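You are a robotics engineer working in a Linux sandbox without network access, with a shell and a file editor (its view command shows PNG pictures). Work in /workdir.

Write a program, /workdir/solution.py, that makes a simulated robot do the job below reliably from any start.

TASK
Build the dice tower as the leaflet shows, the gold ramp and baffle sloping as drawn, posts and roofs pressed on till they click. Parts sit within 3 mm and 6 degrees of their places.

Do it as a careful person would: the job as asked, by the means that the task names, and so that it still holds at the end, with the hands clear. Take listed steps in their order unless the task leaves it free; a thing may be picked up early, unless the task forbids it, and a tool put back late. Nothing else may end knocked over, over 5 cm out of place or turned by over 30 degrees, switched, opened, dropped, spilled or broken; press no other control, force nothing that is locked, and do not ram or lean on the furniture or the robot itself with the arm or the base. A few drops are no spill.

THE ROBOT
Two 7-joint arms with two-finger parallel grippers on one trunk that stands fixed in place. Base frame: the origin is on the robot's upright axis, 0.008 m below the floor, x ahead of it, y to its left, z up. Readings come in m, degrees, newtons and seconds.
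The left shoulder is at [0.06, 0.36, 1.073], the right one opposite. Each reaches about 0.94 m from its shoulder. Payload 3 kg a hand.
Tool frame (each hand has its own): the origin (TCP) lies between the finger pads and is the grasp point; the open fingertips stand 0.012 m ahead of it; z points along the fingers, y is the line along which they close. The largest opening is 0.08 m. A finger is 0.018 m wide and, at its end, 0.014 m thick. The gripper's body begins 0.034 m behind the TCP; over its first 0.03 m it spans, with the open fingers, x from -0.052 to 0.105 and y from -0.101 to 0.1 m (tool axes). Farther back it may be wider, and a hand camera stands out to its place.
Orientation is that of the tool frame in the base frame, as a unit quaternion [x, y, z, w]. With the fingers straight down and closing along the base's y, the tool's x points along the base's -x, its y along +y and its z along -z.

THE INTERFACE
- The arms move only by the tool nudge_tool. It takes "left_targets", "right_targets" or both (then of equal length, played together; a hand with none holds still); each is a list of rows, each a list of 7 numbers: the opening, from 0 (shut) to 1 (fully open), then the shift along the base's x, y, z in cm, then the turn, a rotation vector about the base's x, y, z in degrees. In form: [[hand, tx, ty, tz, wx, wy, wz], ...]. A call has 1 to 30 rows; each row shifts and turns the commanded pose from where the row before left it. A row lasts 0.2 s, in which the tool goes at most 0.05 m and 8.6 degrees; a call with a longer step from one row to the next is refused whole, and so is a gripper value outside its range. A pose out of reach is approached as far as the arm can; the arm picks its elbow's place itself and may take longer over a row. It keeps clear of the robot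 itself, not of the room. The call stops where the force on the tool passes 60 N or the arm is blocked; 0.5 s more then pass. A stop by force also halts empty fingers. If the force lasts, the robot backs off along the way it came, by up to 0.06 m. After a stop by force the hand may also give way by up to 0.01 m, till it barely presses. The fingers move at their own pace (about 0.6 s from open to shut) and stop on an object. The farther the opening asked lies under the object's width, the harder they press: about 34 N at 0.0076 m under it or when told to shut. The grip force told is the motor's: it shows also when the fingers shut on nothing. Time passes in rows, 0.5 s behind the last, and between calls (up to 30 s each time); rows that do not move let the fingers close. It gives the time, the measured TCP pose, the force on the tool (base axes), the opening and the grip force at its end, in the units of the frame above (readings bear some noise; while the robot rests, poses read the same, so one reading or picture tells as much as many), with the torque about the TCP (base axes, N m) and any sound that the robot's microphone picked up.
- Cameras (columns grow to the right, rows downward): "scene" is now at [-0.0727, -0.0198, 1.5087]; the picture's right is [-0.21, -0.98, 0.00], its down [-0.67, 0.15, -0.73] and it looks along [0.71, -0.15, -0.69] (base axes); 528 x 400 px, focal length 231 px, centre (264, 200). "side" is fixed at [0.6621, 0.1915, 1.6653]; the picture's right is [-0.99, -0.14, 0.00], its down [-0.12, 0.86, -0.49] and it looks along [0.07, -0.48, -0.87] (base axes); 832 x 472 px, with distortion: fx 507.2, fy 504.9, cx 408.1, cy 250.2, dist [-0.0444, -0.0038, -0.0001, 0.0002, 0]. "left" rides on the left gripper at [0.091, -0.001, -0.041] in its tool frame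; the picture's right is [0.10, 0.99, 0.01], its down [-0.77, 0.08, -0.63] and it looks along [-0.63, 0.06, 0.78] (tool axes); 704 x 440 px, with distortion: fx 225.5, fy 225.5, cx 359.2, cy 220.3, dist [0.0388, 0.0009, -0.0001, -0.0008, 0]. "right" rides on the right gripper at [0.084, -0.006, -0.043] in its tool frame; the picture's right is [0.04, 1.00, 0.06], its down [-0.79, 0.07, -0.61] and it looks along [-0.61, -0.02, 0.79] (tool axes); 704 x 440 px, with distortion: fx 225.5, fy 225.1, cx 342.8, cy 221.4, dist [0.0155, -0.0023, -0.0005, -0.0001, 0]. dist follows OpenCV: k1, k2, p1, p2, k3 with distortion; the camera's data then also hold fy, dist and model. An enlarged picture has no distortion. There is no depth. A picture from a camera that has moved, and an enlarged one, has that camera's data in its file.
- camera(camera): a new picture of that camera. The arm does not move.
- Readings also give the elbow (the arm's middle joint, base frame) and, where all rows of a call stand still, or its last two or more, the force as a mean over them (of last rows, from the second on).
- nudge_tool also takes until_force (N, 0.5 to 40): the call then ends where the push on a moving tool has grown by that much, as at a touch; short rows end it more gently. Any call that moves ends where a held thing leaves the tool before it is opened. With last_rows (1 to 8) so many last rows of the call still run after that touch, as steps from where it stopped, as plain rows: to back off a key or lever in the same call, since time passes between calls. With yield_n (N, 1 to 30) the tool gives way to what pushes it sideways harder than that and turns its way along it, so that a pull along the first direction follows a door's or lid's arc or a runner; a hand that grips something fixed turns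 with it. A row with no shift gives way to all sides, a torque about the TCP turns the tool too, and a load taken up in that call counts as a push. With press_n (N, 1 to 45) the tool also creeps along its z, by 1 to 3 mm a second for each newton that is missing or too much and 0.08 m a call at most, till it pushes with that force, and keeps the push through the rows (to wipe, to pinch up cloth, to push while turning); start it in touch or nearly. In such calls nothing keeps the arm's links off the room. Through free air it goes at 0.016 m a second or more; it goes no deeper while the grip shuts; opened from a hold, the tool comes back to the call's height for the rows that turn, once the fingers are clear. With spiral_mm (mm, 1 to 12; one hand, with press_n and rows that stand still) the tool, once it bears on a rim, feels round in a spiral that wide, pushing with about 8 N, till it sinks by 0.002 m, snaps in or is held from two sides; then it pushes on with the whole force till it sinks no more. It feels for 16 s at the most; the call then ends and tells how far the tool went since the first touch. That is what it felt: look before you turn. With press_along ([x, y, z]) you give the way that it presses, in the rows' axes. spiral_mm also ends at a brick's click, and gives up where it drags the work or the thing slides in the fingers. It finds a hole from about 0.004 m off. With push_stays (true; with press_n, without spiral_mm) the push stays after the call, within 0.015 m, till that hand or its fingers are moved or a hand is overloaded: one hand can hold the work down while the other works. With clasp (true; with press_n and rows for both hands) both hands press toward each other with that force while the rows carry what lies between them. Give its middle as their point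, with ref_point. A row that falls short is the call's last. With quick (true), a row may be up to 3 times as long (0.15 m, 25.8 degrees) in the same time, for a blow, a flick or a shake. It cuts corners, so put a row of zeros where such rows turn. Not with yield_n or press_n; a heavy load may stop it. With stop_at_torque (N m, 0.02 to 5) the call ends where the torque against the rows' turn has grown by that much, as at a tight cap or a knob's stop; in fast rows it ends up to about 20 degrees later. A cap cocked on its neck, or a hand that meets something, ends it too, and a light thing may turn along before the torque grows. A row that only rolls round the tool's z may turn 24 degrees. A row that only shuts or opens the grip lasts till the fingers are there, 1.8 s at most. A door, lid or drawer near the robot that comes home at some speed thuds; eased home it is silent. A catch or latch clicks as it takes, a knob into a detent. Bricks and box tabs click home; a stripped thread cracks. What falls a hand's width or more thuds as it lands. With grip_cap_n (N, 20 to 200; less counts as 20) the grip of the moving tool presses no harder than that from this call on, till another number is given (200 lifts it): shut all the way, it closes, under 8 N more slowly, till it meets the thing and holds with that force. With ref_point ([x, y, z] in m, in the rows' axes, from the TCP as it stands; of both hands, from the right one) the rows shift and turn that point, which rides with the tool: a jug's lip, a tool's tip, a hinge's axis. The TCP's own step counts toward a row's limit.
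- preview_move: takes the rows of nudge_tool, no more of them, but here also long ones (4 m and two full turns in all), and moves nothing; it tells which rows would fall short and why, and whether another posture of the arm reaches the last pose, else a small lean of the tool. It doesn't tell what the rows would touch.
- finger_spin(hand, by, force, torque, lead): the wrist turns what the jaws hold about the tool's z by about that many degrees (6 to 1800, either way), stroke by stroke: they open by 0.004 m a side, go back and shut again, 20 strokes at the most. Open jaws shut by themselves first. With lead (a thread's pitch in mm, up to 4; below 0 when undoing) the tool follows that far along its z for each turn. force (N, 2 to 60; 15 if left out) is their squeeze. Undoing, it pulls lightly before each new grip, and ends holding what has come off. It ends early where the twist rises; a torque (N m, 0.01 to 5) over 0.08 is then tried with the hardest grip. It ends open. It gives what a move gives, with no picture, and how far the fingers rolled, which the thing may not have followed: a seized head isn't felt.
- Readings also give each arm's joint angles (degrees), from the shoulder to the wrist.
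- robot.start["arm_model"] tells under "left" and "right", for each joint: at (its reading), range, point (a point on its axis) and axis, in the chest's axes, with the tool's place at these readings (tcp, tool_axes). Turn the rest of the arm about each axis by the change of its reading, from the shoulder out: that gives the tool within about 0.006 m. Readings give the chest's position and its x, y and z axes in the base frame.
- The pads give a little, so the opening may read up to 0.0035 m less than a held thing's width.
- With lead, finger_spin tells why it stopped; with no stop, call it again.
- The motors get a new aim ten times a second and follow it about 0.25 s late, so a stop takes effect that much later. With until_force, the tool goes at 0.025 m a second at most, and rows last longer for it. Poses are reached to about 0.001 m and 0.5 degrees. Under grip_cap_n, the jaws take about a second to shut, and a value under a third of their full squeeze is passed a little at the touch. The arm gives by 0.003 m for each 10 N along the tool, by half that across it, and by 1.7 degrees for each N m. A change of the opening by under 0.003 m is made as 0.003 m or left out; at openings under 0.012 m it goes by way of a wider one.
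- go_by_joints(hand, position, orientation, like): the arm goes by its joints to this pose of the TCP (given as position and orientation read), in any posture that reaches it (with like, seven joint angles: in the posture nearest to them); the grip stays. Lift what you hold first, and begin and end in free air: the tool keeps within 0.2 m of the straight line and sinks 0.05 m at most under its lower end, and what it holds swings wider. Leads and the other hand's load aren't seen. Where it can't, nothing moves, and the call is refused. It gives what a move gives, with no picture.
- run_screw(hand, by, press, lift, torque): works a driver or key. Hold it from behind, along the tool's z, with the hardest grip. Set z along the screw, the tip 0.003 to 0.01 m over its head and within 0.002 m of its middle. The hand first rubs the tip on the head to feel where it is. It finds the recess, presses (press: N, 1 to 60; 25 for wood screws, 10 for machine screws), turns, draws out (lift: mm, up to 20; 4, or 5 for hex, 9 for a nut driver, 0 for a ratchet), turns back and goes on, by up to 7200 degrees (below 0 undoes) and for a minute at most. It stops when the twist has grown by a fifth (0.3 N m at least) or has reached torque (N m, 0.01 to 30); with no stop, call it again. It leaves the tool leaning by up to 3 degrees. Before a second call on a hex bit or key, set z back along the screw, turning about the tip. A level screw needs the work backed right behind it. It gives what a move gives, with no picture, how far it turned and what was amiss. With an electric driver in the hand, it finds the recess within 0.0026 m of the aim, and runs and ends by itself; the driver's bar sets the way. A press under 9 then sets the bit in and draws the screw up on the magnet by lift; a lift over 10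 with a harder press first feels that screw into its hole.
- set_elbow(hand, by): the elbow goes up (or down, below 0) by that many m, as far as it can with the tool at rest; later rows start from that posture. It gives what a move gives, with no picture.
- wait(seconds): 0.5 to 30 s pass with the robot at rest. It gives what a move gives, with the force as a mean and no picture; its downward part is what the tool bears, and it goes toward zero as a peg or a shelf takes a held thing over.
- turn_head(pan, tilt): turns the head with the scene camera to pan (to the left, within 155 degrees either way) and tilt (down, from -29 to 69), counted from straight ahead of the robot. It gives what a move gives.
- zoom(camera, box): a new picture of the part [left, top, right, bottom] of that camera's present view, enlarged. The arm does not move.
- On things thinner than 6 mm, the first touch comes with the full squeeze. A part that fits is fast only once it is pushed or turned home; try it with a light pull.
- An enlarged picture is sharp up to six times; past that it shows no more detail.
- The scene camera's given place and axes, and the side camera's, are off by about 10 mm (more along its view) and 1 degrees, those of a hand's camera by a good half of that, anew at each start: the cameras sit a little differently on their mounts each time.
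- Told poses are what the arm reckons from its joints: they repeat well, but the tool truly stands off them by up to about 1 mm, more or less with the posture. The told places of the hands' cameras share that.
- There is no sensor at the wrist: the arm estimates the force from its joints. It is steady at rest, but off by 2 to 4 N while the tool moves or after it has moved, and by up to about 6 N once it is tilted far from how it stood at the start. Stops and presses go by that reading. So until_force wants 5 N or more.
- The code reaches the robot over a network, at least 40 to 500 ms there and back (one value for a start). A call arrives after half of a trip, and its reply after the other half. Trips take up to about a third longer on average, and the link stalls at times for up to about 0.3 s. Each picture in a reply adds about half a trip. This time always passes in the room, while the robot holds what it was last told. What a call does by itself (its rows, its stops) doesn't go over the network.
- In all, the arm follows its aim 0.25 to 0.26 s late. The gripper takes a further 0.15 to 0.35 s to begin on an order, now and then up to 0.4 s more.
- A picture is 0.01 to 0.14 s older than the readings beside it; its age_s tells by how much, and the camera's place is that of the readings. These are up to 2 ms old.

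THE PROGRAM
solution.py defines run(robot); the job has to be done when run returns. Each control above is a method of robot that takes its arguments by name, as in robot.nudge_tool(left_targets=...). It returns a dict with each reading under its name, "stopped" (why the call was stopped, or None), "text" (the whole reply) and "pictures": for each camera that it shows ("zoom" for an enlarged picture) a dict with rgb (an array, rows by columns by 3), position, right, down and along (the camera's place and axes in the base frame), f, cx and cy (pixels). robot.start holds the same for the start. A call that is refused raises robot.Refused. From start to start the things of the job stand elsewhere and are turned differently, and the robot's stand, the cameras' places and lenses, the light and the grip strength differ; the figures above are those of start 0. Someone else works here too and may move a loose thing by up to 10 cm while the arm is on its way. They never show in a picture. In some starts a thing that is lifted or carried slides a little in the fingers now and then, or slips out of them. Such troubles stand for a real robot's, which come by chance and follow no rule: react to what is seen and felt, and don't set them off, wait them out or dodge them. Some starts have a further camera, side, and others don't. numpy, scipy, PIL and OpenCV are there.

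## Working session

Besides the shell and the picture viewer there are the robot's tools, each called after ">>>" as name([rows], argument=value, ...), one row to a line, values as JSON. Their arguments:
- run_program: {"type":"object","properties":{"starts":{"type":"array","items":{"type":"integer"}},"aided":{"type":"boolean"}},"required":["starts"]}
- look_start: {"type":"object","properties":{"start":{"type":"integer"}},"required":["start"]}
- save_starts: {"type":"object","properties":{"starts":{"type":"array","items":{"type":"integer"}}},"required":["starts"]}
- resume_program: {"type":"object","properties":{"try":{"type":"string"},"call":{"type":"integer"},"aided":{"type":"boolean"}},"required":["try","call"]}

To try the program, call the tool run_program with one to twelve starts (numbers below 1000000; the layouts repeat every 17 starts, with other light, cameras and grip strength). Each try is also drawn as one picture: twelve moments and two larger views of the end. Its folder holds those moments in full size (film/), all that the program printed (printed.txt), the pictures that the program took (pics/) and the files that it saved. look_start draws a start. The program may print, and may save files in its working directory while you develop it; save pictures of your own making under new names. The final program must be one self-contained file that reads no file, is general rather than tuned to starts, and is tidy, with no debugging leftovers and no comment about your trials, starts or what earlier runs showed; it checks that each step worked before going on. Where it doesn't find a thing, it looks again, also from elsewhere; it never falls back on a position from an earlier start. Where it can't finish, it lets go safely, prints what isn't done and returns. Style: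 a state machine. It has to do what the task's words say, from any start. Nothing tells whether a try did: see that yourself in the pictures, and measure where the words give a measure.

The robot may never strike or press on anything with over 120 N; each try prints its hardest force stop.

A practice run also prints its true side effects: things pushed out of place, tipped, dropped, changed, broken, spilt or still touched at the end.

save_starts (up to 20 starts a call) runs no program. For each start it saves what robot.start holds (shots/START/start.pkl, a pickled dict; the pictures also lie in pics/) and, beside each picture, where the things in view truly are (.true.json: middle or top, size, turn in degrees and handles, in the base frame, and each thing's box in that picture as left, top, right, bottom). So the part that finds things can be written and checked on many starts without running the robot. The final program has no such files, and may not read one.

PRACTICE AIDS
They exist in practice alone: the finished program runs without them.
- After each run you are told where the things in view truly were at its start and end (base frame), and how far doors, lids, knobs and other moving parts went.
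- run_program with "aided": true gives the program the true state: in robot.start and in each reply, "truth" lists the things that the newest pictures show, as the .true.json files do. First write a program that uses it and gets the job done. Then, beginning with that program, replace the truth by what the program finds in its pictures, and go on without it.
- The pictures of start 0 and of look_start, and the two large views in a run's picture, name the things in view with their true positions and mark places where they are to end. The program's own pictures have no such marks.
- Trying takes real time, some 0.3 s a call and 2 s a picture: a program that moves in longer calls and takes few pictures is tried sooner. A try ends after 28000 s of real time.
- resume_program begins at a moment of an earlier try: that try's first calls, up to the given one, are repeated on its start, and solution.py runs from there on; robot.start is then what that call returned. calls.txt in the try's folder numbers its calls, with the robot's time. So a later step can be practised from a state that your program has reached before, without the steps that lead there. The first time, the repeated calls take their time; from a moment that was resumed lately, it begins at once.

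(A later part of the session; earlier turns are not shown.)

```bash
cd /workdir && cat src/35_search.py src/40_arm.py src/50_table.py
```

```text
# ------------------------------------------------- searching in three dimensions

CELL = 3.0
HIGHEST_REST = 60.0


def even_directions(count):
    """Unit vectors spread evenly over the sphere, the upper half first."""
    z = 1 - (2 * np.arange(count) + 1) / count
    angles = np.arange(count) * np.pi * (3 - np.sqrt(5))
    return np.c_[np.sqrt(1 - z * z) * np.cos(angles), np.sqrt(1 - z * z) * np.sin(angles), z]


COURSES = even_directions(200)[:100]


def attitudes(kind, play=7.0):
    """Turns that cover every way in which a kind can lie, so close that its corners move by about play."""
    spins = int(np.ceil(2 * np.pi * length(kind.shape.corners[:, :2]).max() / play / len(kind.turns)))
    for up in even_directions(int(4 * np.pi * (kind.shape.radius / play) ** 2)):
        x = unit(np.cross(up, [0, 0, 1]))
        for spin in range(spins):
            yield frame_of(np.zeros(3), x, np.cross(up, x)) @ turn(z=360 * spin / spins / len(kind.turns))


def edges_in_space(views, floor, others):
    """The points over a floor, off the other things, at which most views see an edge, and how well for each course."""
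    def agreement(scores):
        return np.sort(scores, axis=0)[-max(3, round(0.65 * len(views))):].mean(0)

    views = [view.without(others) for view in views]
    layers = (floor + [0, 0, height] for height in np.arange(2, 140, CELL / 2))
    points = np.vstack([layer[agreement([view.closeness_of_any(layer, 2) for view in views]) > 0.6] for layer in layers])
    for shape, pose in others:
        near = np.flatnonzero(length(points - carry(pose, shape.middle)) < shape.radius + 2)
        points = np.delete(points, near[shape.distance(carry(inverse(pose), points[near])) < 1.8], axis=0)
    scores = np.vstack([
        agreement([view.closeness(inverse(view.pose), some[:, None, None], COURSES[:, None], 2) for view in views])
        for some in np.array_split(points, 1 + len(points) // 2000)])
    sure = scores.max(1, initial=0) > 0.55
    return points[sure], scores[sure]


def votes(kind, points, scores, level):
    """For each attitude of a kind, the most of its upper edges that fall on edges in space, and in which pose."""
    shape = kind.shape
    origin = np.r_[points[:, :2].min(0) - shape.radius, level] - 3 * CELL
    cells = ((points - origin) / CELL).round().astype(int)
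    size = np.r_[(cells.max(0) + cells.min(0))[:2] + 1, int((HIGHEST_REST + 2 * shape.radius) / CELL) + 50]
    strides = np.array([1, size[0], size[0] * size[1]])
    volume = np.zeros((len(COURSES), size.prod()), np.uint8)
    point, course = np.nonzero(scores > 0.5)
    for step in grid(*[span(1, 1)] * 3).astype(int):
        nearness = np.clip(1.5 - length(origin + CELL * (cells + step) - points) / 4, 0, 1)
        merit = nearness[point] * np.minimum(14 * (scores[point, course] - 0.4), 5)
        np.maximum.at(volume, (course, (cells[point] + step) @ strides), merit.round().astype(np.uint8))
    for attitude in attitudes(kind):
        upper = np.flatnonzero((np.maximum(shape.face_a @ attitude[2, :3], shape.face_b @ attitude[2, :3]) > -0.15)
                               & ~shape.hollow & ~shape.smooth & ~shape.drawn)
        some = upper[np.linspace(0, len(upper) - 1, 50).astype(int)]
        offsets = (carry(attitude, shape.points[some] - shape.middle) / CELL).round().astype(int) @ strides
        first = round(3 - carry(attitude, shape.corners - shape.middle)[:, 2].min() / CELL) * strides[2]
        tally = np.zeros(int(HIGHEST_REST / CELL) * strides[2], np.uint8)
        for course, offset in zip(abs(carry(attitude, shape.tangents[some]) @ COURSES.T).argmax(1), first + offsets):
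            tally += volume[course, offset:offset + len(tally)]
        middle = origin + CELL * np.array(np.unravel_index(first + tally.argmax(), size, order='F'))
        yield int(tally.max()), shift(*middle) @ attitude @ shift(*-shape.middle)


def cube(reach, step):
    return grid(*[span(reach, step)] * 3)


def polish(kind, poses, views, others, twists, shifts, reaches):
    """Yields the shares of edges and the poses of fits from near each of these poses."""
    for pose in poses:
        pairs, middle = [(kind.shape, pose)], carry(pose, kind.shape.middle)
        guesses = sweep(pairs, views, others, middle, twists, shifts, 1.2, 3)
        for change, share in fits(pairs, views, others, shift(*middle), (4, 4, 4, 6, 6, 6), guesses, reaches):
            yield share, change @ pose


def has_room(shape, pose, others, level):
    """Whether a shape can be in this pose without sinking into the table or into another."""
    core = carry(pose, (shape.points[::4] + shape.middle) / 2)
    return (carry(pose, shape.corners)[:, 2].min() > level - 3
            and all((other.distance(carry(inverse(at), core)) < 0.3).mean() < 0.25 for other, at in others))


# ---------------------------------------------------------------- the arms

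UPPER_ARM, FOREARM, FOREARM_KINK = 326.6, 392.8, 12.1
WRIST_BACK, WRIST_ASIDE = 207.0, 88.0
FULLY_OPEN = 80.0
TOUCH_N = 8


def pad_solids():
    """A finger's pad with its crossed grooves; its face is at y = 0."""
    angles = np.radians(np.arange(0, 91, 15))
    arc = list(zip(4.35 + 4.4 * np.cos(angles), 7.1 + 4.4 * np.sin(angles)))
    half = [prism([(0, -6), (8.75, -6), (0, 11.5)] + arc, 1.5, 9.5),
            hull(box(0, 8.75, 1.5, 1.5, -6, 2.8), box(2.3, 8.75, 0, 0, -6, 0.5)),
            hull(prism([(0, 11.5), (8.75, 2.8), (0, 2.8)] + arc, 1.5, 1.5),
                 prism([(2.3, 11.5), (8.75, 5.1), (2.3, 5.1)] + arc, 0, 0))]
    return half + [solid * [-1, 1, 1] for solid in half]


PAD = Shape(pad_solids(), spacing=0.8)
LINK = Shape([hull(box(-9, 9, 7.5, 14, -6, -6), box(-10.5, 10.5, 17, 26, -22, -22)),
              box(-10.5, 10.5, 11, 26, -34, -22)], spacing=3)
FINGER = Shape([hull(box(-9, 9, 0, 14, -6, 9), box(-6, 6, 0, 14, 12, 12))] + LINK.solids, spacing=3)
BODY = Shape([hull(box(-19, 19, -101, 101, -34, -34), box(-23, 23, -103, 103, -60, -60),
                   box(-30, 30, -104, 104, -155, -110)),
              box(-52, -22, -20, 20, -102, -62), box(75, 130, -26, 26, -82, -37),
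              hull(box(28, 36, -8, 8, -120, -105), box(85, 92, -14, 14, -75, -60)),
              hull(ring(46, -110, sides=12), ring(46, -200, sides=12))], spacing=4)
BODY_SKIN = np.vstack([BODY.points, surface(BODY.solids, 6)])
ROUND_HINGE = ring(54, 0)[:, :2]
WRIST_SKIN = surface([hull(box(-48, 0, -52, 52, -82, 52), prism(ROUND_HINGE + [WRIST_ASIDE, 0], -56, 56))], 12)
FOREARM_SKIN = surface([hull(prism(ROUND_HINGE, -125, 125), box(-300, -300, -58, 58, -58, 58))], 14)


def fingers_at(tool, opening, shape=FINGER):
    return [(shape, tool @ turn(z=side) @ shift(y=opening / 2)) for side in (0, 180)]


@functools.lru_cache(maxsize=None)
def hand_skin(opening):
    skin = np.vstack([FINGER.points, surface(FINGER.solids, 4)])
    return np.vstack([BODY_SKIN] + [carry(pose, skin) for _, pose in fingers_at(np.eye(4), opening)])


def lowest_spot(attitude):
    """Where shut fingers in this attitude touch a level face, from the tool's origin."""
    corners = np.vstack([carry(pose, PAD.corners) for _, pose in fingers_at(attitude, 0, PAD)])
    lowest = corners[:, 2].min()
    return np.r_[corners[corners[:, 2] < lowest + 0.5, :2].mean(0), lowest]


def camera_pose(picture):
    right = unit(np.asarray(picture['right'], float))
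    return frame_of(1000 * np.asarray(picture['position']), right, unit(np.cross(picture['along'], right)))


class Trouble(Exception):
    """A step did not work out."""


class Arm:
    """One arm with its hand and camera. Moves are reckoned from the measured pose."""

    def __init__(self, robot, side):
        self.robot, self.side, self.reply = robot, side, robot.start
        self.outward = 1 if side == 'left' else -1
        self.shoulder = 1000 * np.add(robot.start['chest position'], robot.start['arm_model'][side]['point'][0])
        self.lens = robot.start['pictures'][side]
        self.mount = inverse(self.pose) @ camera_pose(self.lens)
        self.mount_error = np.eye(4)
        self.white = np.ones(3)
        self.opening = FULLY_OPEN
        self.clicked = False

    def reading(self, name):
        return np.asarray(self.reply[f'{self.side}_{name}'], float)

    @property
    def pose(self):
        pose = shift(*1000 * self.reading('position'))
        pose[:3, :3] = Rotation.from_quat(self.reading('orientation')).as_matrix()
        return pose

    @property
    def width(self):
        return 1000 * float(self.reading('width'))

    def station(self, ahead, outward):
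        """An upright hand at about the shoulder's height."""
        return shift(*self.shoulder + [ahead, outward * self.outward, -10]) @ DOWN

    def bearing(self, point):
        return float(np.degrees(np.arctan2(point[1] - self.shoulder[1], point[0] - self.shoulder[0])))

    def posture(self, tools):
        """With the elbow up: the wrist's and the forearm's frames, and how far the arm is stretched."""
        along = tools[..., :3, 2]
        flange = tools[..., :3, 3] - WRIST_BACK * along
        wrist = flange + WRIST_ASIDE * unit(self.shoulder - flange)
        for _ in range(2):
            out = wrist - self.shoulder
            stretch = length(out)
            bend = np.arccos(np.clip((FOREARM ** 2 + stretch ** 2 - UPPER_ARM ** 2) / (2 * FOREARM * stretch), -1, 1))
            slope = (np.arcsin(out[..., 2] / stretch) - bend - np.radians(FOREARM_KINK))[..., None]
            forearm = unit(out * [1, 1, 0]) * np.cos(slope) + [0, 0, 1] * np.sin(slope)
            back = unit(along * dot(forearm, along)[..., None] - forearm)
            wrist = flange + WRIST_ASIDE * back
        hinge = np.cross(along, back)
        return frame_of(flange, back, hinge), frame_of(wrist, forearm, hinge), length(wrist - self.shoulder)

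    def roll(self, tools, wrist):
        """The last joint's angle from the middle of its range."""
        back, aside = (dot(wrist[..., :3, k], tools[..., :3, 0]) for k in (0, 1))
        return wrap(45 * self.outward - np.degrees(np.arctan2(aside, back)))

    def strain(self, tools):
        """How awkward poses are for the arm; infinite where they are out of reach."""
        wrist, forearm, stretch = self.posture(tools)
        roll = self.roll(tools, wrist)
        lean = np.degrees(np.arccos(np.clip(-tools[..., 2, 2], -1, 1)))
        possible = ((300 < stretch) & (stretch < 715) & (abs(roll) < 155) & (lean < 62)
                    & (dot(forearm[..., :3, 0], tools[..., :3, 2]) < 0.97))
        effort = (np.maximum(stretch - 660, 0) / 40) ** 3 + (roll / 145) ** 8 + (lean / 20) ** 2
        return np.where(possible, effort, np.inf)

    def between(self, start, goal, step, degrees=7.5):
        """Poses from start to goal, turning the way round that the last joint allows."""
        leans, yaws = [], []
        for pose in (start, goal):
            leans.append(unit(np.cross([0, 0, -1], pose[:3, 2])) * tilt_of(pose @ DOWN))
            yaws.append(yaw_of(turn(*-leans[-1]) @ pose @ DOWN))
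        about = [self.roll(pose, self.posture(pose)[0]) + self.bearing(place_of(pose)) for pose in (start, goal)]
        spin = wrap(yaws[1] - yaws[0] - about[1] + about[0]) + about[1] - about[0]
        way, tip = place_of(goal) - place_of(start), leans[1] - leans[0]
        count = int(np.ceil(max(length(way) / step, (abs(spin) + length(tip)) / degrees, 1)))
        return [shift(*place_of(start) + share * way) @ turn(*leans[0] + share * tip) @ turn(z=yaws[0] + share * spin)
                @ DOWN for share in np.arange(1, count + 1) / count]

    def follow(self, poses, **options):
        """Moves through the poses, a row each. Returns whether it got through without a stop."""
        rows = [np.r_[self.opening / FULLY_OPEN, (place_of(b) - place_of(a)) / 10, turn_between(a, b)].tolist()
                for a, b in zip([self.pose] + poses, poses)]
        for first in range(0, len(rows), 30):
            self.reply = self.robot.nudge_tool(**{f'{self.side}_targets': rows[first:first + 30]}, **options)
            heard = [line for line in self.reply['text'].splitlines() if line.startswith('heard')]
            self.clicked |= any('snap' in line or 'click' in line for line in heard)
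            if self.reply['stopped']:
                return False
        return True

    def glide(self, goal, step=12, **options):
        return self.follow(self.between(self.pose, goal, step), **options)

    def rise(self, height, step=12, **options):
        return self.glide(shift(z=height) @ self.pose, step, **options)

    def set_fingers(self, opening):
        self.opening = min(opening, FULLY_OPEN)
        self.follow([self.pose] * 3)

    def look(self, points=None, margin=12.0):
        """An enlarged picture round these points, or the camera's whole view."""
        size = np.array(self.lens['rgb'].shape[1::-1], float) - 0.1
        middle, extent = size / 2, size
        if points is not None:
            seen = carry(inverse(self.pose @ self.mount @ self.mount_error), np.reshape(points, (-1, 3)))
            per_mm = self.lens['f'] / np.maximum(seen[:, 2:], 20)
            pixels = seen[:, :2] * per_mm + [self.lens['cx'], self.lens['cy']]
            low, high = (pixels - margin * per_mm).min(0).clip(0, size), (pixels + margin * per_mm).max(0).clip(0, size)
            middle, extent = (low + high) / 2, size * np.clip(((high - low) / size).max(), 1 / 6, 1)
        corner = np.clip(middle - extent / 2, 0, size - extent)
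        self.reply = {**self.reply, **self.robot.zoom(camera=self.side, box=np.r_[corner, corner + extent].tolist())}
        picture = self.reply['pictures']['zoom']
        return View(picture, camera_pose(picture) @ self.mount_error, fingers_at(self.pose, self.width), self.white)


# --------------------------------------------------------------- the table

HEADROOM = 25.0


@dataclass(eq=False)
class Thing:
    kind: Kind
    pose: np.ndarray
    seat: Seat = None
    rack: 'Thing' = None

    @property
    def corners(self):
        return carry(self.pose, self.kind.shape.corners)

    @property
    def middle(self):
        return carry(self.pose, self.kind.shape.middle)


def pairs_of(things):
    return [(thing.kind.shape, thing.pose) for thing in things]


def corners_of(things):
    return np.vstack([thing.corners for thing in things])


class Table:
    """What is known of the table top. The front's frame lies on the near edge, with x inward."""

    def __init__(self, kit, courtyard_pose):
        self.kit = kit
        self.level = courtyard_pose[2, 3] - PLINTH * kit.scale
        self.courtyard = Thing(kit.courtyard, courtyard_pose)
        self.things = [self.courtyard]
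        self.front = None

    def copy(self):
        twin = copy.copy(self)
        twin.things = [copy.copy(thing) for thing in self.things]
        twin.courtyard = twin.things[0]
        return twin

    def all_but(self, *some):
        return [thing for thing in self.things if thing not in some]

    def loose(self, *kinds):
        return [thing for thing in self.things if thing.kind in kinds and not thing.seat]

    @property
    def tower(self):
        return [self.courtyard] + [thing for thing in self.things if thing.seat]

    def group(self, thing):
        """What stands together with a thing, the tower or a rack with its stock; the base comes first."""
        base = thing.rack or thing
        return self.tower if thing in self.tower else [base] + [each for each in self.things if each.rack is base]

    @property
    def ceiling(self):
        """The height over which a hand meets nothing."""
        tallest = max(thing.corners[:, 2].max() for thing in self.tower)
        return max(tallest, self.level + 136 * self.kit.scale) + HEADROOM

    def put_courtyard(self, pose):
        for thing in self.tower:
            thing.pose = pose @ thing.seat.pose if thing.seat else pose

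    def open_seats(self):
        """The empty seats of the leaflet's first unfinished step."""
        taken = [thing.seat for thing in self.things]
        steps = ([seat for seat in step if seat not in taken] for step in self.kit.steps)
        return next((step for step in steps if step), [])


class Terrain:
    """A height map of some things, with a cell for each square millimetre."""
    ORIGIN, CELLS = np.array([200, -1150]), np.array([1000, 2300])
    MARGINS = (1, 3, 6)

    def __init__(self, things, level):
        self.level = level
        self.heights = np.zeros(self.CELLS, np.uint8)
        solids = [carry(thing.pose, solid) for thing in things for solid in thing.kind.shape.solids]
        for solid in sorted(solids, key=lambda corners: corners[:, 2].max()):
            eighths = (8 * (solid[:, :2] - self.ORIGIN))[:, ::-1].round().astype(np.int32)
            height = int(np.clip(np.ceil(solid[:, 2].max() - level), 1, 255))
            cv2.fillConvexPoly(self.heights, cv2.convexHull(eighths), height, shift=3)
        self.widened = [cv2.dilate(self.heights, np.ones((2 * margin + 1,) * 2)) for margin in self.MARGINS]

    def cells(self, points):
        x, y = (np.clip((points[..., k] + (0.5 - self.ORIGIN[k])).astype(int), 0, self.CELLS[k] - 1) for k in (0, 1))
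        return x * self.CELLS[1] + y

    def sunk(self, points):
        """For each margin, how deep the deepest of the points lies in something."""
        cells, over = self.cells(points), points[..., 2] - self.level
        return np.stack([(layer.take(cells) - over).max(-1) for layer in self.widened], -1)

    def rises(self, arm, tools, opening):
        """For each margin, how much higher the hand has to be to keep it."""
        wrist, forearm, _ = arm.posture(tools)
        hand = self.sunk(carry(tools, hand_skin(round(opening)))) + [1, 1.5, 2]
        links = np.maximum(self.sunk(carry(wrist, WRIST_SKIN)), self.sunk(carry(forearm, FOREARM_SKIN)))
        return np.maximum(hand, links[..., -1:] + [5, 15, 30]).clip(0)

    def distances(self):
        """The layer of distances to the nearest thing."""
        return cv2.distanceTransform((self.heights == 0).astype(np.uint8), cv2.DIST_L2, 5)
```

```bash
cd /workdir && cat src/30_vision.py; cat dev/hooks.py dev/run_job.py dev/build.sh dev/resume.sh dev/sub.py
```

```text
# ------------------------------------------------------------------ vision

SLANTS = 12
# For each colour: its hue, how far the hue may be off, and its least saturation.
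COLOURS = {'red': (2, 16, 0.45), 'warm': (42, 28, 0.2), 'green': (135, 45, 0.2), 'blue': (222, 28, 0.25)}


class View:
    """An enlarged picture, with the camera's pose and the (shape, pose) pairs that ride before it."""

    def __init__(self, picture, pose, blockers=(), white=1.0):
        self.pose, self.blockers, self.white = pose, list(blockers), white
        self.focal = float(picture['f'])
        self.centre = np.array([picture['cx'], picture['cy']]) - 0.5
        self.image = cv2.GaussianBlur(np.asarray(picture['rgb'], np.float32), (0, 0), 0.9)
        self.size = np.array(self.image.shape[1::-1])
        dx = cv2.Sobel(self.image, cv2.CV_32F, 1, 0) / 8
        dy = cv2.Sobel(self.image, cv2.CV_32F, 0, 1) / 8
        steepness = np.sqrt((dx * dx + dy * dy).sum(2))
        unclipped = self.image.max(2) < 250
        self.faintest = max(1.5, 3.0 * float(np.median(steepness[unclipped]))) if unclipped.any() else 1.5
        self.gaps = self._gaps_to_edges(dx, dy)

    def _gaps_to_edges(self, dx, dy):
        """For each slant, the distance in quarter pixels to the nearest edge of about that slant."""
        edges = cv2.Canny((dx * 64).astype(np.int16), (dy * 64).astype(np.int16),
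                          50 * self.faintest, 100 * self.faintest, L2gradient=True) > 0
        across = 0.5 * np.arctan2(2 * (dx * dy).sum(2), (dx * dx - dy * dy).sum(2)) * SLANTS / np.pi
        gaps = []
        for slant in range(SLANTS):
            alike = edges & (abs(wrap(across - slant, SLANTS)) < 1)
            gap = cv2.distanceTransform((~alike).astype(np.uint8), cv2.DIST_L2, 3)
            gaps.append((np.minimum(gap, 63) * 4).astype(np.uint8))
        return np.array(gaps)

    @property
    def eye(self):
        return place_of(self.pose)

    def flatten(self, points):
        """Pixels of points that are given in the camera's frame."""
        return self.centre + self.focal * points[..., :2] / np.maximum(points[..., 2:], 1.0)

    def project(self, points):
        return self.flatten(carry(inverse(self.pose), points))

    def shows(self, pixels, margin=3):
        return ((pixels >= margin) & (pixels <= self.size - 1 - margin)).all(-1)

    def on_level(self, pixels, z):
        """Where the rays through these pixels meet the level z."""
        flat = (np.asarray(pixels, float) - self.centre) / self.focal
        rays = np.concatenate([flat, np.ones_like(flat[..., :1])], -1) @ self.pose[:3, :3].T
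        return self.eye + rays * (z - self.eye[2]) / np.minimum(rays[..., 2:], -1e-3)

    def sample(self, pixels, image=None):
        grid = np.asarray(pixels, np.float32).reshape(len(pixels), -1, 2)
        image = self.image if image is None else image
        values = cv2.remap(image, grid, None, cv2.INTER_LINEAR, borderMode=cv2.BORDER_REPLICATE)
        return values.reshape(np.shape(pixels)[:-1] + image.shape[2:])

    def coloured(self, colour):
        middle, width, least = COLOURS[colour]
        hue, saturation, value = cv2.split(cv2.cvtColor(self.image / np.float32(self.white), cv2.COLOR_RGB2HSV))
        mask = (abs(wrap(hue - middle)) < width) & (saturation > least) & (value > 20)
        return cv2.morphologyEx(mask.astype(np.uint8), cv2.MORPH_OPEN, np.ones((3, 3))) > 0

    def stencil(self, colour):
        """This view with nothing but the outlines of a colour in it."""
        cx, cy = self.centre + 0.5
        picture = {'f': self.focal, 'cx': cx, 'cy': cy, 'rgb': 100 * np.dstack([self.coloured(colour)] * 3)}
        return View(picture, self.pose, self.blockers)

    def covered(self, pairs, grow=0):
        """The pixels that these (shape, pose) pairs cover, widened by so many."""
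        mask = np.zeros(self.image.shape[:2], np.uint8)
        for shape, pose in pairs:
            for solid in shape.solids:
                seen = carry(inverse(self.pose) @ pose, solid)
                if seen[:, 2].min() > 10:
                    cv2.fillConvexPoly(mask, cv2.convexHull(self.flatten(seen).round().astype(np.int32)), 1)
        return cv2.dilate(mask, np.ones((2 * int(grow) + 1,) * 2)) > 0

    def per_mm(self, point):
        return self.focal / max(carry(inverse(self.pose), point)[2], 20.0)

    def closeness(self, to_camera, points, tangents, tolerance):
        """For a stack of poses, how well the edge points fall on edges, from 0 to 1."""
        pixels, normals = pixels_and_normals(self, to_camera, points, tangents)
        slant = np.round(np.arctan2(normals[..., 1], normals[..., 0]) * SLANTS / np.pi).astype(int) % SLANTS
        cell = np.clip(pixels.round().astype(int), 0, self.size - 1)
        gap = self.gaps[slant, cell[..., 1], cell[..., 0]] / 4
        return (np.maximum(1 - gap / tolerance, 0) * self.shows(pixels)).mean(-1)

    def without(self, pairs):
        """This view with no edges where these (shape, pose) pairs account for them."""
        known = np.zeros(self.image.shape[:2], np.uint8)
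        points, tangents = edges_of(pairs, self, most=50000)
        strokes = self.project(points[:, None] + tangents[:, None] * [[-0.8], [0.8]])
        cv2.polylines(known, strokes.round().astype(np.int32), False, 255, 3)
        twin = copy.copy(self)
        twin.gaps = np.maximum(self.gaps, known)
        return twin

    def gaps_to_any(self):
        return self.gaps.min(0)

    def closeness_of_any(self, points, tolerance):
        """How well each point falls on an edge of whatever slant."""
        pixels = self.project(points)
        cell = np.clip(pixels.round().astype(int), 0, self.size - 1)
        return np.maximum(1 - self.gaps_to_any[cell[:, 1], cell[:, 0]] / 4 / tolerance, 0) * self.shows(pixels)

    def edges_near(self, pixels, normals, reach):
        """The offset along each normal to the likeliest edge, and whether there is one."""
        steps = np.arange(-np.ceil(reach) - 2, np.ceil(reach) + 2.5)
        line = pixels[:, None] + steps[:, None] * normals[:, None]
        aside = normals[:, None, ::-1] * [-1.5, 1.5]
        profile = (self.sample(line - aside) + self.sample(line) + self.sample(line + aside)) / 3
        slope = length(profile[:, 2:] - profile[:, :-2]) / 2
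        before, peak, after = slope[:, :-2], slope[:, 1:-1], slope[:, 2:]
        offsets = steps[2:-2] + 0.5 * (before - after) / np.minimum(before - 2 * peak + after, -1e-6)
        likely = (peak >= before) & (peak > after) & (peak > self.faintest) & (abs(offsets) <= reach)
        merit = np.where(likely, peak / (peak + 4 * self.faintest) * np.exp(-(offsets / reach) ** 2), 0)
        rows, best = np.arange(len(pixels)), merit.argmax(1)
        found = merit[rows, best] > 0
        return np.where(found, offsets[rows, best], 0), found


def visible_edges(shape, pose, view, others=()):
    """The indices of the edge points that the view shows, with other (shape, pose) pairs about."""
    eye = carry(inverse(pose), view.eye)
    sight = unit(eye - shape.points)
    a, b = (sight * shape.face_a).sum(1), (sight * shape.face_b).sum(1)
    facing = np.where(shape.smooth, a * b < 0, np.maximum(a, b) > 0.05) | shape.drawn
    chosen = np.flatnonzero(facing & view.shows(view.project(carry(pose, shape.points))))
    chosen = chosen[~shape.hides(shape.points[chosen], eye, -0.1)]
    for other, other_pose in [*others, *view.blockers]:
        back = inverse(other_pose)
        chosen = chosen[~other.hides(carry(back @ pose, shape.points[chosen]), carry(back, view.eye), 0.4)]
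    return chosen


def edges_of(pairs, view, others=(), most=700):
    """Points and tangents of the visible edges of several (shape, pose) pairs, in the base frame."""
    points, tangents = [], []
    for k, (shape, pose) in enumerate(pairs):
        chosen = visible_edges(shape, pose, view, [*pairs[:k], *pairs[k + 1:], *others])
        points.append(carry(pose, shape.points[chosen]))
        tangents.append(shape.tangents[chosen] @ pose[:3, :3].T)
    points, tangents = np.vstack(points), np.vstack(tangents)
    some = np.linspace(0, len(points) - 1, min(len(points), most)).astype(int)
    return points[some], tangents[some]


def pixels_and_normals(view, to_camera, points, tangents):
    """Where edge points appear, and the edges' normals there; to_camera may be a stack of poses."""
    pixels = view.flatten(carry(to_camera, points))
    along = unit(view.flatten(carry(to_camera, points + 0.2 * tangents)) - pixels)
    return pixels, along[..., ::-1] * [-1, 1]


def adjust(sightings, spread, reaches):
    """Least squares on edges. A sighting is (view, points, tangents, to_camera(values)).

    The values start at zero and are held to it by their spread. Returns them,
    and for each sighting which of its points lie on an edge in the end.
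    """
    spread = np.asarray(spread, float)
    free = np.flatnonzero(spread > 0)
    values = np.zeros(len(spread))
    for reach in reaches:
        slopes, errors, weights, matched = [], [], [], []
        for view, points, tangents, to_camera in sightings:
            now = to_camera(values)
            pixels, normals = pixels_and_normals(view, now, points, tangents)
            per_mm = view.focal / max(carry(now, points)[:, 2].mean(), 20.0)
            span = max(2.0, reach * per_mm)
            offsets, found = view.edges_near(pixels, normals, span)
            moved = [view.flatten(carry(to_camera(values + 0.01 * np.eye(len(values))[k]), points)) for k in free]
            slopes.append(np.array([((m - pixels) * normals).sum(1) * 100 for m in moved]).T / span)
            errors.append(offsets / span)
            weights.append(found)
            matched.append(found & (abs(offsets) < max(1.2, 0.3 * per_mm)))
        slopes, errors, found = np.vstack(slopes), np.concatenate(errors), np.concatenate(weights)
        step = np.zeros(len(free))
        for width in (0.8, 0.5, 0.35, 0.3):
            weight = 4.0 * found / (1 + ((errors - slopes @ step) / width) ** 2) ** 2
            step = np.linalg.solve((slopes.T * weight) @ slopes + np.diag(spread[free] ** -2.0),
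                                   (slopes.T * weight) @ errors - values[free] / spread[free] ** 2)
        values[free] += step
    return values, matched


def all_moved(change, pairs):
    return [(shape, change @ pose) for shape, pose in pairs]


def refit(pairs, views, others, frame, spread, reaches=(2.0, 1.4, 1.0, 0.6, 0.4)):
    """Fits a rigid group by small shifts and turns in a frame.

    Returns the change of its poses and the share of its edges that was found.
    """
    def change(values):
        return frame @ moved(values) @ inverse(frame)

    sightings = [(view, *edges_of(pairs, view, others), lambda values, view=view: inverse(view.pose) @ change(values))
                 for view in views]
    sightings = [sighting for sighting in sightings if len(sighting[1]) >= 12]
    if not sightings:
        return np.eye(4), 0.0
    values, matched = adjust(sightings, spread, reaches)
    return change(values), float(np.concatenate(matched).mean())


def presence(pair, views, others):
    """The share of a thing's visible edges that the views show, give or take a little play."""
    return refit([pair], views, others, pair[1], (0.4, 0.4, 0.4, 0.6, 0.6, 0.3), (1.5, 1.0, 0.7))[1]


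def least_presence(pairs, views, others):
    return min(presence(pair, views, [*pairs[:k], *pairs[k + 1:], *others]) for k, pair in enumerate(pairs))


def sweep(pairs, views, others, pivot, twists, shifts, tolerance, keep):
    """Tries a group at each twist about the pivot with each shift; returns the best distinct changes."""
    found, drawn_at = [], None
    for twist in twists:
        turned = shift(*pivot) @ twist @ shift(*-pivot)
        if drawn_at is None or length(turn_between(drawn_at, turned)) > 17:
            drawn_at = turned
            seen = [(view, *edges_of(all_moved(turned, pairs), view, others, 120)) for view in views]
        stack = np.repeat([turned], len(shifts), 0)
        stack[:, :3, 3] += shifts
        scores = np.zeros(len(shifts))
        for view, points, tangents in seen:
            if len(points) >= 12:
                scores += view.closeness(inverse(view.pose) @ stack @ inverse(drawn_at), points, tangents,
                                         max(2.0, tolerance * view.per_mm(pivot)))
        found += [(scores[k], stack[k]) for k in np.argsort(-scores)[:12]]
    return distinct(found, pivot, 2 * tolerance, keep)


def distinct(scored, pivot, apart, keep):
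    """The best of some (score, pose) pairs that carry the points round a pivot to places so far apart."""
    best = []
    probe = pivot + 25 * np.vstack([np.eye(3), -np.eye(3)])
    for _, pose in sorted(scored, key=lambda entry: -entry[0]):
        if all(length(carry(pose, probe) - carry(other, probe)).max() > apart for other in best):
            best.append(pose)
        if len(best) == keep:
            break
    return best


def fits(pairs, views, others, frame, spread, guesses, reaches=(3.0, 2.0, 1.4, 1.0, 0.6, 0.4)):
    """Refits a group from each guessed change; returns the changes with their shares of edges, the best first."""
    results = []
    for guess in guesses:
        change, share = refit(all_moved(guess, pairs), views, others, guess @ frame, spread, reaches)
        results.append((change @ guess, share))
    return sorted(results, key=lambda result: -result[1])


# ---- development hooks
import pickle, time, traceback, builtins
np.set_printoptions(suppress=True, precision=2, linewidth=200)
_LOG = open('log.txt', 'w'); _T0 = time.time(); _N = [0]; _SAVE = dict(views=[])
def log(*a):
    print('[%3d %4.0fs]' % (_N[0], time.time() - _T0), *a, file=_LOG, flush=True)
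def brief(T): return '%s yaw %.1f tilt %.1f' % (place_of(T).round(1), yaw_of(T), tilt_of(T))
class Counting:
    def __init__(s, r): s._r = r; s.start = r.start; s.Refused = r.Refused; s.truth = {}
    def __getattr__(s, n):
        def call(**k):
            out = getattr(s._r, n)(**k); _N[0] += 1
            side = 'left' if 'left_targets' in k or k.get('camera') == 'left' else 'right'
            _SAVE.setdefault('trace', {})[_N[0]] = (n, side, k, {a: b for a, b in out.items() if a.startswith(side) or a in ('clock', 'stopped')})
            extra = [l for l in out['text'].split('\n') if l and not l.startswith(('stops so far', 'clock', 'left_', 'right_', 'chest', 'head ', 'left joints', 'right joints'))]
            if extra and n != 'zoom': log('   !', ' | '.join(extra)[:330].replace('the commanded pose now lies on the row\'s line, as far along as the tool got', ''))
            if n == 'zoom': _SAVE['truth'] = out.get('truth'); _SAVE['pic'] = out['pictures']['zoom']
            return out
        return call
def spy(owner, name, after):
    f = getattr(owner, name) if owner else globals()[name]
    static = owner and isinstance(owner.__dict__[name], staticmethod)
    def g(*a, **k):
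        r = f(*a, **k); after(r, *a, **k); return r
    if owner: setattr(owner, name, staticmethod(g) if static else g)
    else: globals()[name] = g
def _look(v, arm, *a, **k):
    v.n = _N[0]; _SAVE['views'].append(dict(n=v.n, pose=v.pose, tool=arm.pose, width=arm.width, white=arm.white, side=arm.side, truth=_SAVE['truth'], f=v.focal, cx=v.centre[0] + .5, cy=v.centre[1] + .5, told=camera_pose(_SAVE['pic']),
        jpg=cv2.imencode('.jpg', np.asarray(_SAVE['pic']['rgb'], np.uint8)[..., ::-1], [cv2.IMWRITE_JPEG_QUALITY, 95, cv2.IMWRITE_JPEG_SAMPLING_FACTOR, cv2.IMWRITE_JPEG_SAMPLING_FACTOR_444])[1].tobytes()))
spy(Arm, 'look', _look)
spy(Crew, 'calibrate', lambda r, c, arm: log('calibrated', arm.side, place_of(arm.mount_error), turn_between(np.eye(4), arm.mount_error), arm.white, 'f', arm.lens['f']))
spy(Crew, '_measure_courtyard', lambda r, c, kit, arm, *a: log('court', r, brief(c.table.courtyard.pose), 'scale %.4f level %.2f' % (c.table.kit.scale, c.table.level), place_of(arm.mount_error), turn_between(np.eye(4), arm.mount_error), _SAVE['shares']))
spy(None, 'adjust', lambda r, *a: _SAVE.update(shares=np.array([m.mean() for m in r[1]])))
spy(None, 'fits', lambda r, *a, **k: _SAVE.update(share=np.array([x[1] for x in r]), cm=[]))
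spy(None, 'colour_match', lambda r, *a, **k: _SAVE['cm'].append(r))
spy(Crew, '_courtyard_at', lambda r, *a: log('court at', r[0] is not None and brief(r[0]), _SAVE.get('share')))
spy(Crew, '_recognise', lambda r, c, kind, v, g, *a: log('  recognise', kind.name, 'view', v.n, g.mean(0).round(), 'share', _SAVE['share'], 'fill,spill', *np.array(_SAVE['cm']).T, 'FOUND ' + brief(r[0].pose) if r else ''))
spy(Crew, 'inspect_racks', lambda r, c: [log('  ', w.kind.name, brief(w.pose), np.array(t)) for w, t in r.items()])
spy(Crew, 'find_front', lambda r, c: log('front', brief(c.table.front)))
def dump(crew, name):
    t = crew.table
    seats = sum(t.kit.steps, []) if t else []
    pickle.dump(dict(scale=t.kit.scale, level=t.level, front=t.front, things=[(x.kind.name, x.pose, x.seat and seats.index(x.seat), x.rack and t.things.index(x.rack)) for x in t.things],
        arms=[(a.mount, a.mount_error, a.white, a.opening, {k: v for k, v in a.lens.items() if k != 'rgb'}, a in crew.out) for a in crew.arms]) if t else None, open(name, 'wb'))
def compare(crew, truth):
    for t in truth or []:
        c = np.array(t['centre']) * 1000; key = t['name'].split()[-1]
        mine = [x for x in crew.table.things if x.kind.name.split()[-1] == key]
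        if mine:
            m = min(mine, key=lambda x: length(x.middle - c)); d = m.middle - c
            dy = wrap(yaw_of(m.pose) - t['yaw'] - 90, 360 / len(m.kind.turns))
            bad = length(d) > 3 or abs(dy) > 2 or (key == 'wall' and m.kind.name != t['name'])
            log('   truth', t['name'], d.round(1), round(dy, 1), 'tilt', t['tilt'], 'BAD' if bad else '')
            if bad: print('BAD', t['name'], m.kind.name, d.round(1), round(dy, 1))
def six(T): return np.r_[place_of(T), turn_between(np.eye(4), T)].round(2)
def table_state(crew):
    t = crew.table; seats = sum(t.kit.steps, [])
    return dict(scale=t.kit.scale, level=t.level, front=t.front, things=[(x.kind.name, x.pose, x.seat and seats.index(x.seat), x.rack and t.things.index(x.rack)) for x in t.things])
def restore(crew, d):
    kit = Kit(d['scale']); kinds = {k.name: k for k in vars(kit).values() if isinstance(k, Kind)}; seats = sum(kit.steps, [])
    t = crew.table = Table(kit, d['things'][0][1]); t.level = d['level']; t.front = d['front']
    t.things += [Thing(kinds[n], p, None if s is None else seats[s]) for n, p, s, rk in d['things'][1:]]
    for x, (n, p, s, rk) in zip(t.things, d['things']):
        if rk: x.rack = t.things[rk]
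    crew.out = set()
    for a, s in zip(crew.arms, d['arms']):
        a.mount, a.mount_error, a.white, a.opening, lens, out = s; a.lens = dict(lens, rgb=np.zeros((440, 704, 3)))
        if out: crew.out.add(a)
def around(owner, name, before, after):
    f = getattr(owner, name)
    def g(*a, **k):
        b = before(*a, **k)
        try: r = f(*a, **k)
        except Trouble as e: log('  ', name, 'TROUBLE', e, 'shares', _SAVE.get('share')); raise
        after(b, r, *a, **k); return r
    setattr(owner, name, g)
def vs_truth(thing):
    key = thing.kind.name.split()[-1]
    ts = [t for t in _SAVE.get('truth') or [] if t['name'].split()[-1] == key]
    if not ts: return ''
    t = min(ts, key=lambda t: length(np.array(t['centre']) * 1000 - thing.middle))
    return 'vs truth %s yaw %.1f tilt %s/%.1f' % ((thing.middle - np.array(t['centre']) * 1000).round(1), wrap(yaw_of(thing.pose) - t['yaw'], 90), t['tilt'], tilt_of(thing.pose))
def hyp(): r = _SAVE['refits']; return [r[0], max(r[1:4]), max(r[4:7])] + r[7:]
def _note_table(v, arm, *a, **k):
    c = _SAVE.get('crew')
    if c and c.table: _SAVE['views'][-1]['table'] = table_state(c)
spy(Arm, 'look', _note_table)
spy(None, 'refit', lambda r, *a, **k: _SAVE.setdefault('refits', []).append(round(r[1], 2)))
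around(Crew, 'sight', lambda c, arm, t, *a: t.pose.copy(), lambda b, r, c, arm, t, *a: log('  sight', t.kind.name, six(inverse(b) @ t.pose)[[0, 1, 2, 5]], _SAVE['share'], vs_truth(t)))
around(Handling, 'grasp', lambda *a: 0, lambda b, r, h, g: log('  grasped width %.1f/%.1f' % (h.arm.width, g.width), six(h.held @ g.pose), h.arm.reading('contact_force')))
around(Handling, 'carry_over', lambda h, *a: _SAVE.update(refits=[]), lambda b, r, h, *a: log('  in hand', six(h.held @ h.grip.pose), hyp(), 'w %.1f' % h.arm.width, vs_truth(h.thing)))
def _aimed(b, r, h, m, *a):
    _SAVE['target'] = r; log('  aim: hand', six(h.held @ h.grip.pose), 'tower', six(inverse(h.table.courtyard.pose @ m.goal) @ r), hyp(), vs_truth(h.thing))
around(Handling, 'aim', lambda h, *a: _SAVE.update(refits=[]), _aimed)
around(Handling, 'steer', lambda *a: _N[0], lambda b, r, h, goal, p, tol: tol < 0.4 and log('  steered', _N[0] - b, carry(h.arm.pose, p) - carry(goal, p), turn_between(goal, h.arm.pose)))
def _followed(b, r, arm, poses, **k):
    h = _SAVE['job'].handling
    if k and h and h.held is not None and _SAVE.get('target') is not None:
        log('  ', {a: b for a, b in k.items() if a != 'press_along'}, 'free' if r else 'STOP', 'at', six(inverse(_SAVE['target']) @ arm.pose @ h.held), 'F', arm.reading('contact_force'), 'w %.1f' % arm.width, 'CLICK' if arm.clicked else '')
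    elif r and not k and length(place_of(arm.pose) - place_of(poses[-1])) > 5: log('   SHORT', place_of(arm.pose) - place_of(poses[-1]))
around(Arm, 'follow', lambda *a, **k: 0, _followed)
def say(m):
    if not m.arm: return '%s: none %.0f' % (m.thing.kind.name, m.cost)
    return '%s by %s width %.0f lean %+d cost %.1f %s' % (m.thing.kind.name, m.arm.side, m.grip.width, round(np.degrees(np.arcsin(-m.grip.pose[2, 0]))), m.cost, place_of(m.seat.pose).round() if m.seat else 'aside')
def run(robot):
    robot = Counting(robot); state = None
    if 'RESUME' in globals():
        import base64
        d = pickle.loads(base64.b64decode(RESUME)); robot.start = {**d['start'], **{k: v for k, v in robot.start.items() if k != 'pictures'}}
        for p in robot.start['pictures'].values(): p['rgb'] = np.zeros((440, 704, 3))
    job = _SAVE['job'] = Job(robot); crew = _SAVE['crew'] = job.crew; state = job.survey
    if 'RESUME' in globals():
        restore(crew, d); _N[0] = d['n']; state = getattr(job, d['state']); job.in_the_way = []
    states = {}
    try:
        while state:
            name = state.__name__
            if name in ('plan', 'choose_site'):
                dump(crew, 'table.pkl'); d = pickle.load(open('table.pkl', 'rb'))
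                d.update(n=_N[0], state=name, start={**{k: v for k, v in robot.start.items() if k != 'truth'}, 'pictures': {s: {k: v for k, v in p.items() if k != 'rgb'} for s, p in robot.start['pictures'].items()}}); states[_N[0]] = d
                _SAVE['target'] = None
                if len(crew.table.tower) > globals().get('PARTS', 99): break
            if name != 'plan': log(name.upper(), say(job.move) if name == 'take' else '')
            state = state()
    except Exception as e:
        log(traceback.format_exc()); print(repr(e))
    print('parts', crew.table and len(crew.table.tower) - 1, 'calls', _N[0], 'secs', round(time.time() - _T0))
    pickle.dump(_SAVE['trace'], open('trace.pkl', 'wb')); pickle.dump(states, open('states.pkl', 'wb')); pickle.dump(_SAVE['views'], open('views.pkl', 'wb'))
#!/bin/bash
# usage: build.sh runfile  (dev build)   |  build.sh final
cd /workdir
export OMP_NUM_THREADS=1 OPENBLAS_NUM_THREADS=1
if [ "$1" = final ]; then cat src/[0-9]*.py > /tmp/sol.py; else cat src/[0-9]*.py dev/hooks.py "$@" > /tmp/sol.py; fi
mkdir -p /tmp/t && cd /tmp/t && python3 -c "
import time; t=time.time()
exec(open('/tmp/sol.py').read()); Kit(.96); print('import ok', round(time.time()-t,1))" && cp /tmp/sol.py /workdir/solution.py
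#!/bin/bash
# usage: resume.sh run call [parts]
cd /workdir
python3 -c "
import pickle,base64
d=pickle.load(open('runs/$1/states.pkl','rb'))[$2]
open('/tmp/resume.py','w').write('RESUME=%r\nPARTS=${3:-99}\n'%base64.b64encode(pickle.dumps(d)))" && dev/build.sh /tmp/resume.py dev/run_job.py
def sub(f,a,b):
    import glob
    f=glob.glob('/workdir/src/%s*'%f)[0] if f[:2].isdigit() else '/workdir/'+f
    s=open(f).read(); assert s.count(a)==1,(f,a,s.count(a)); open(f,'w').write(s.replace(a,b))
def between(f,a,b,new):
    import glob
    f=glob.glob('/workdir/src/%s*'%f)[0] if f[:2].isdigit() else '/workdir/'+f
    s=open(f).read(); i=s.index(a); j=s.index(b,i) if b else len(s)
    open(f,'w').write(s[:i]+new+s[j:])
```

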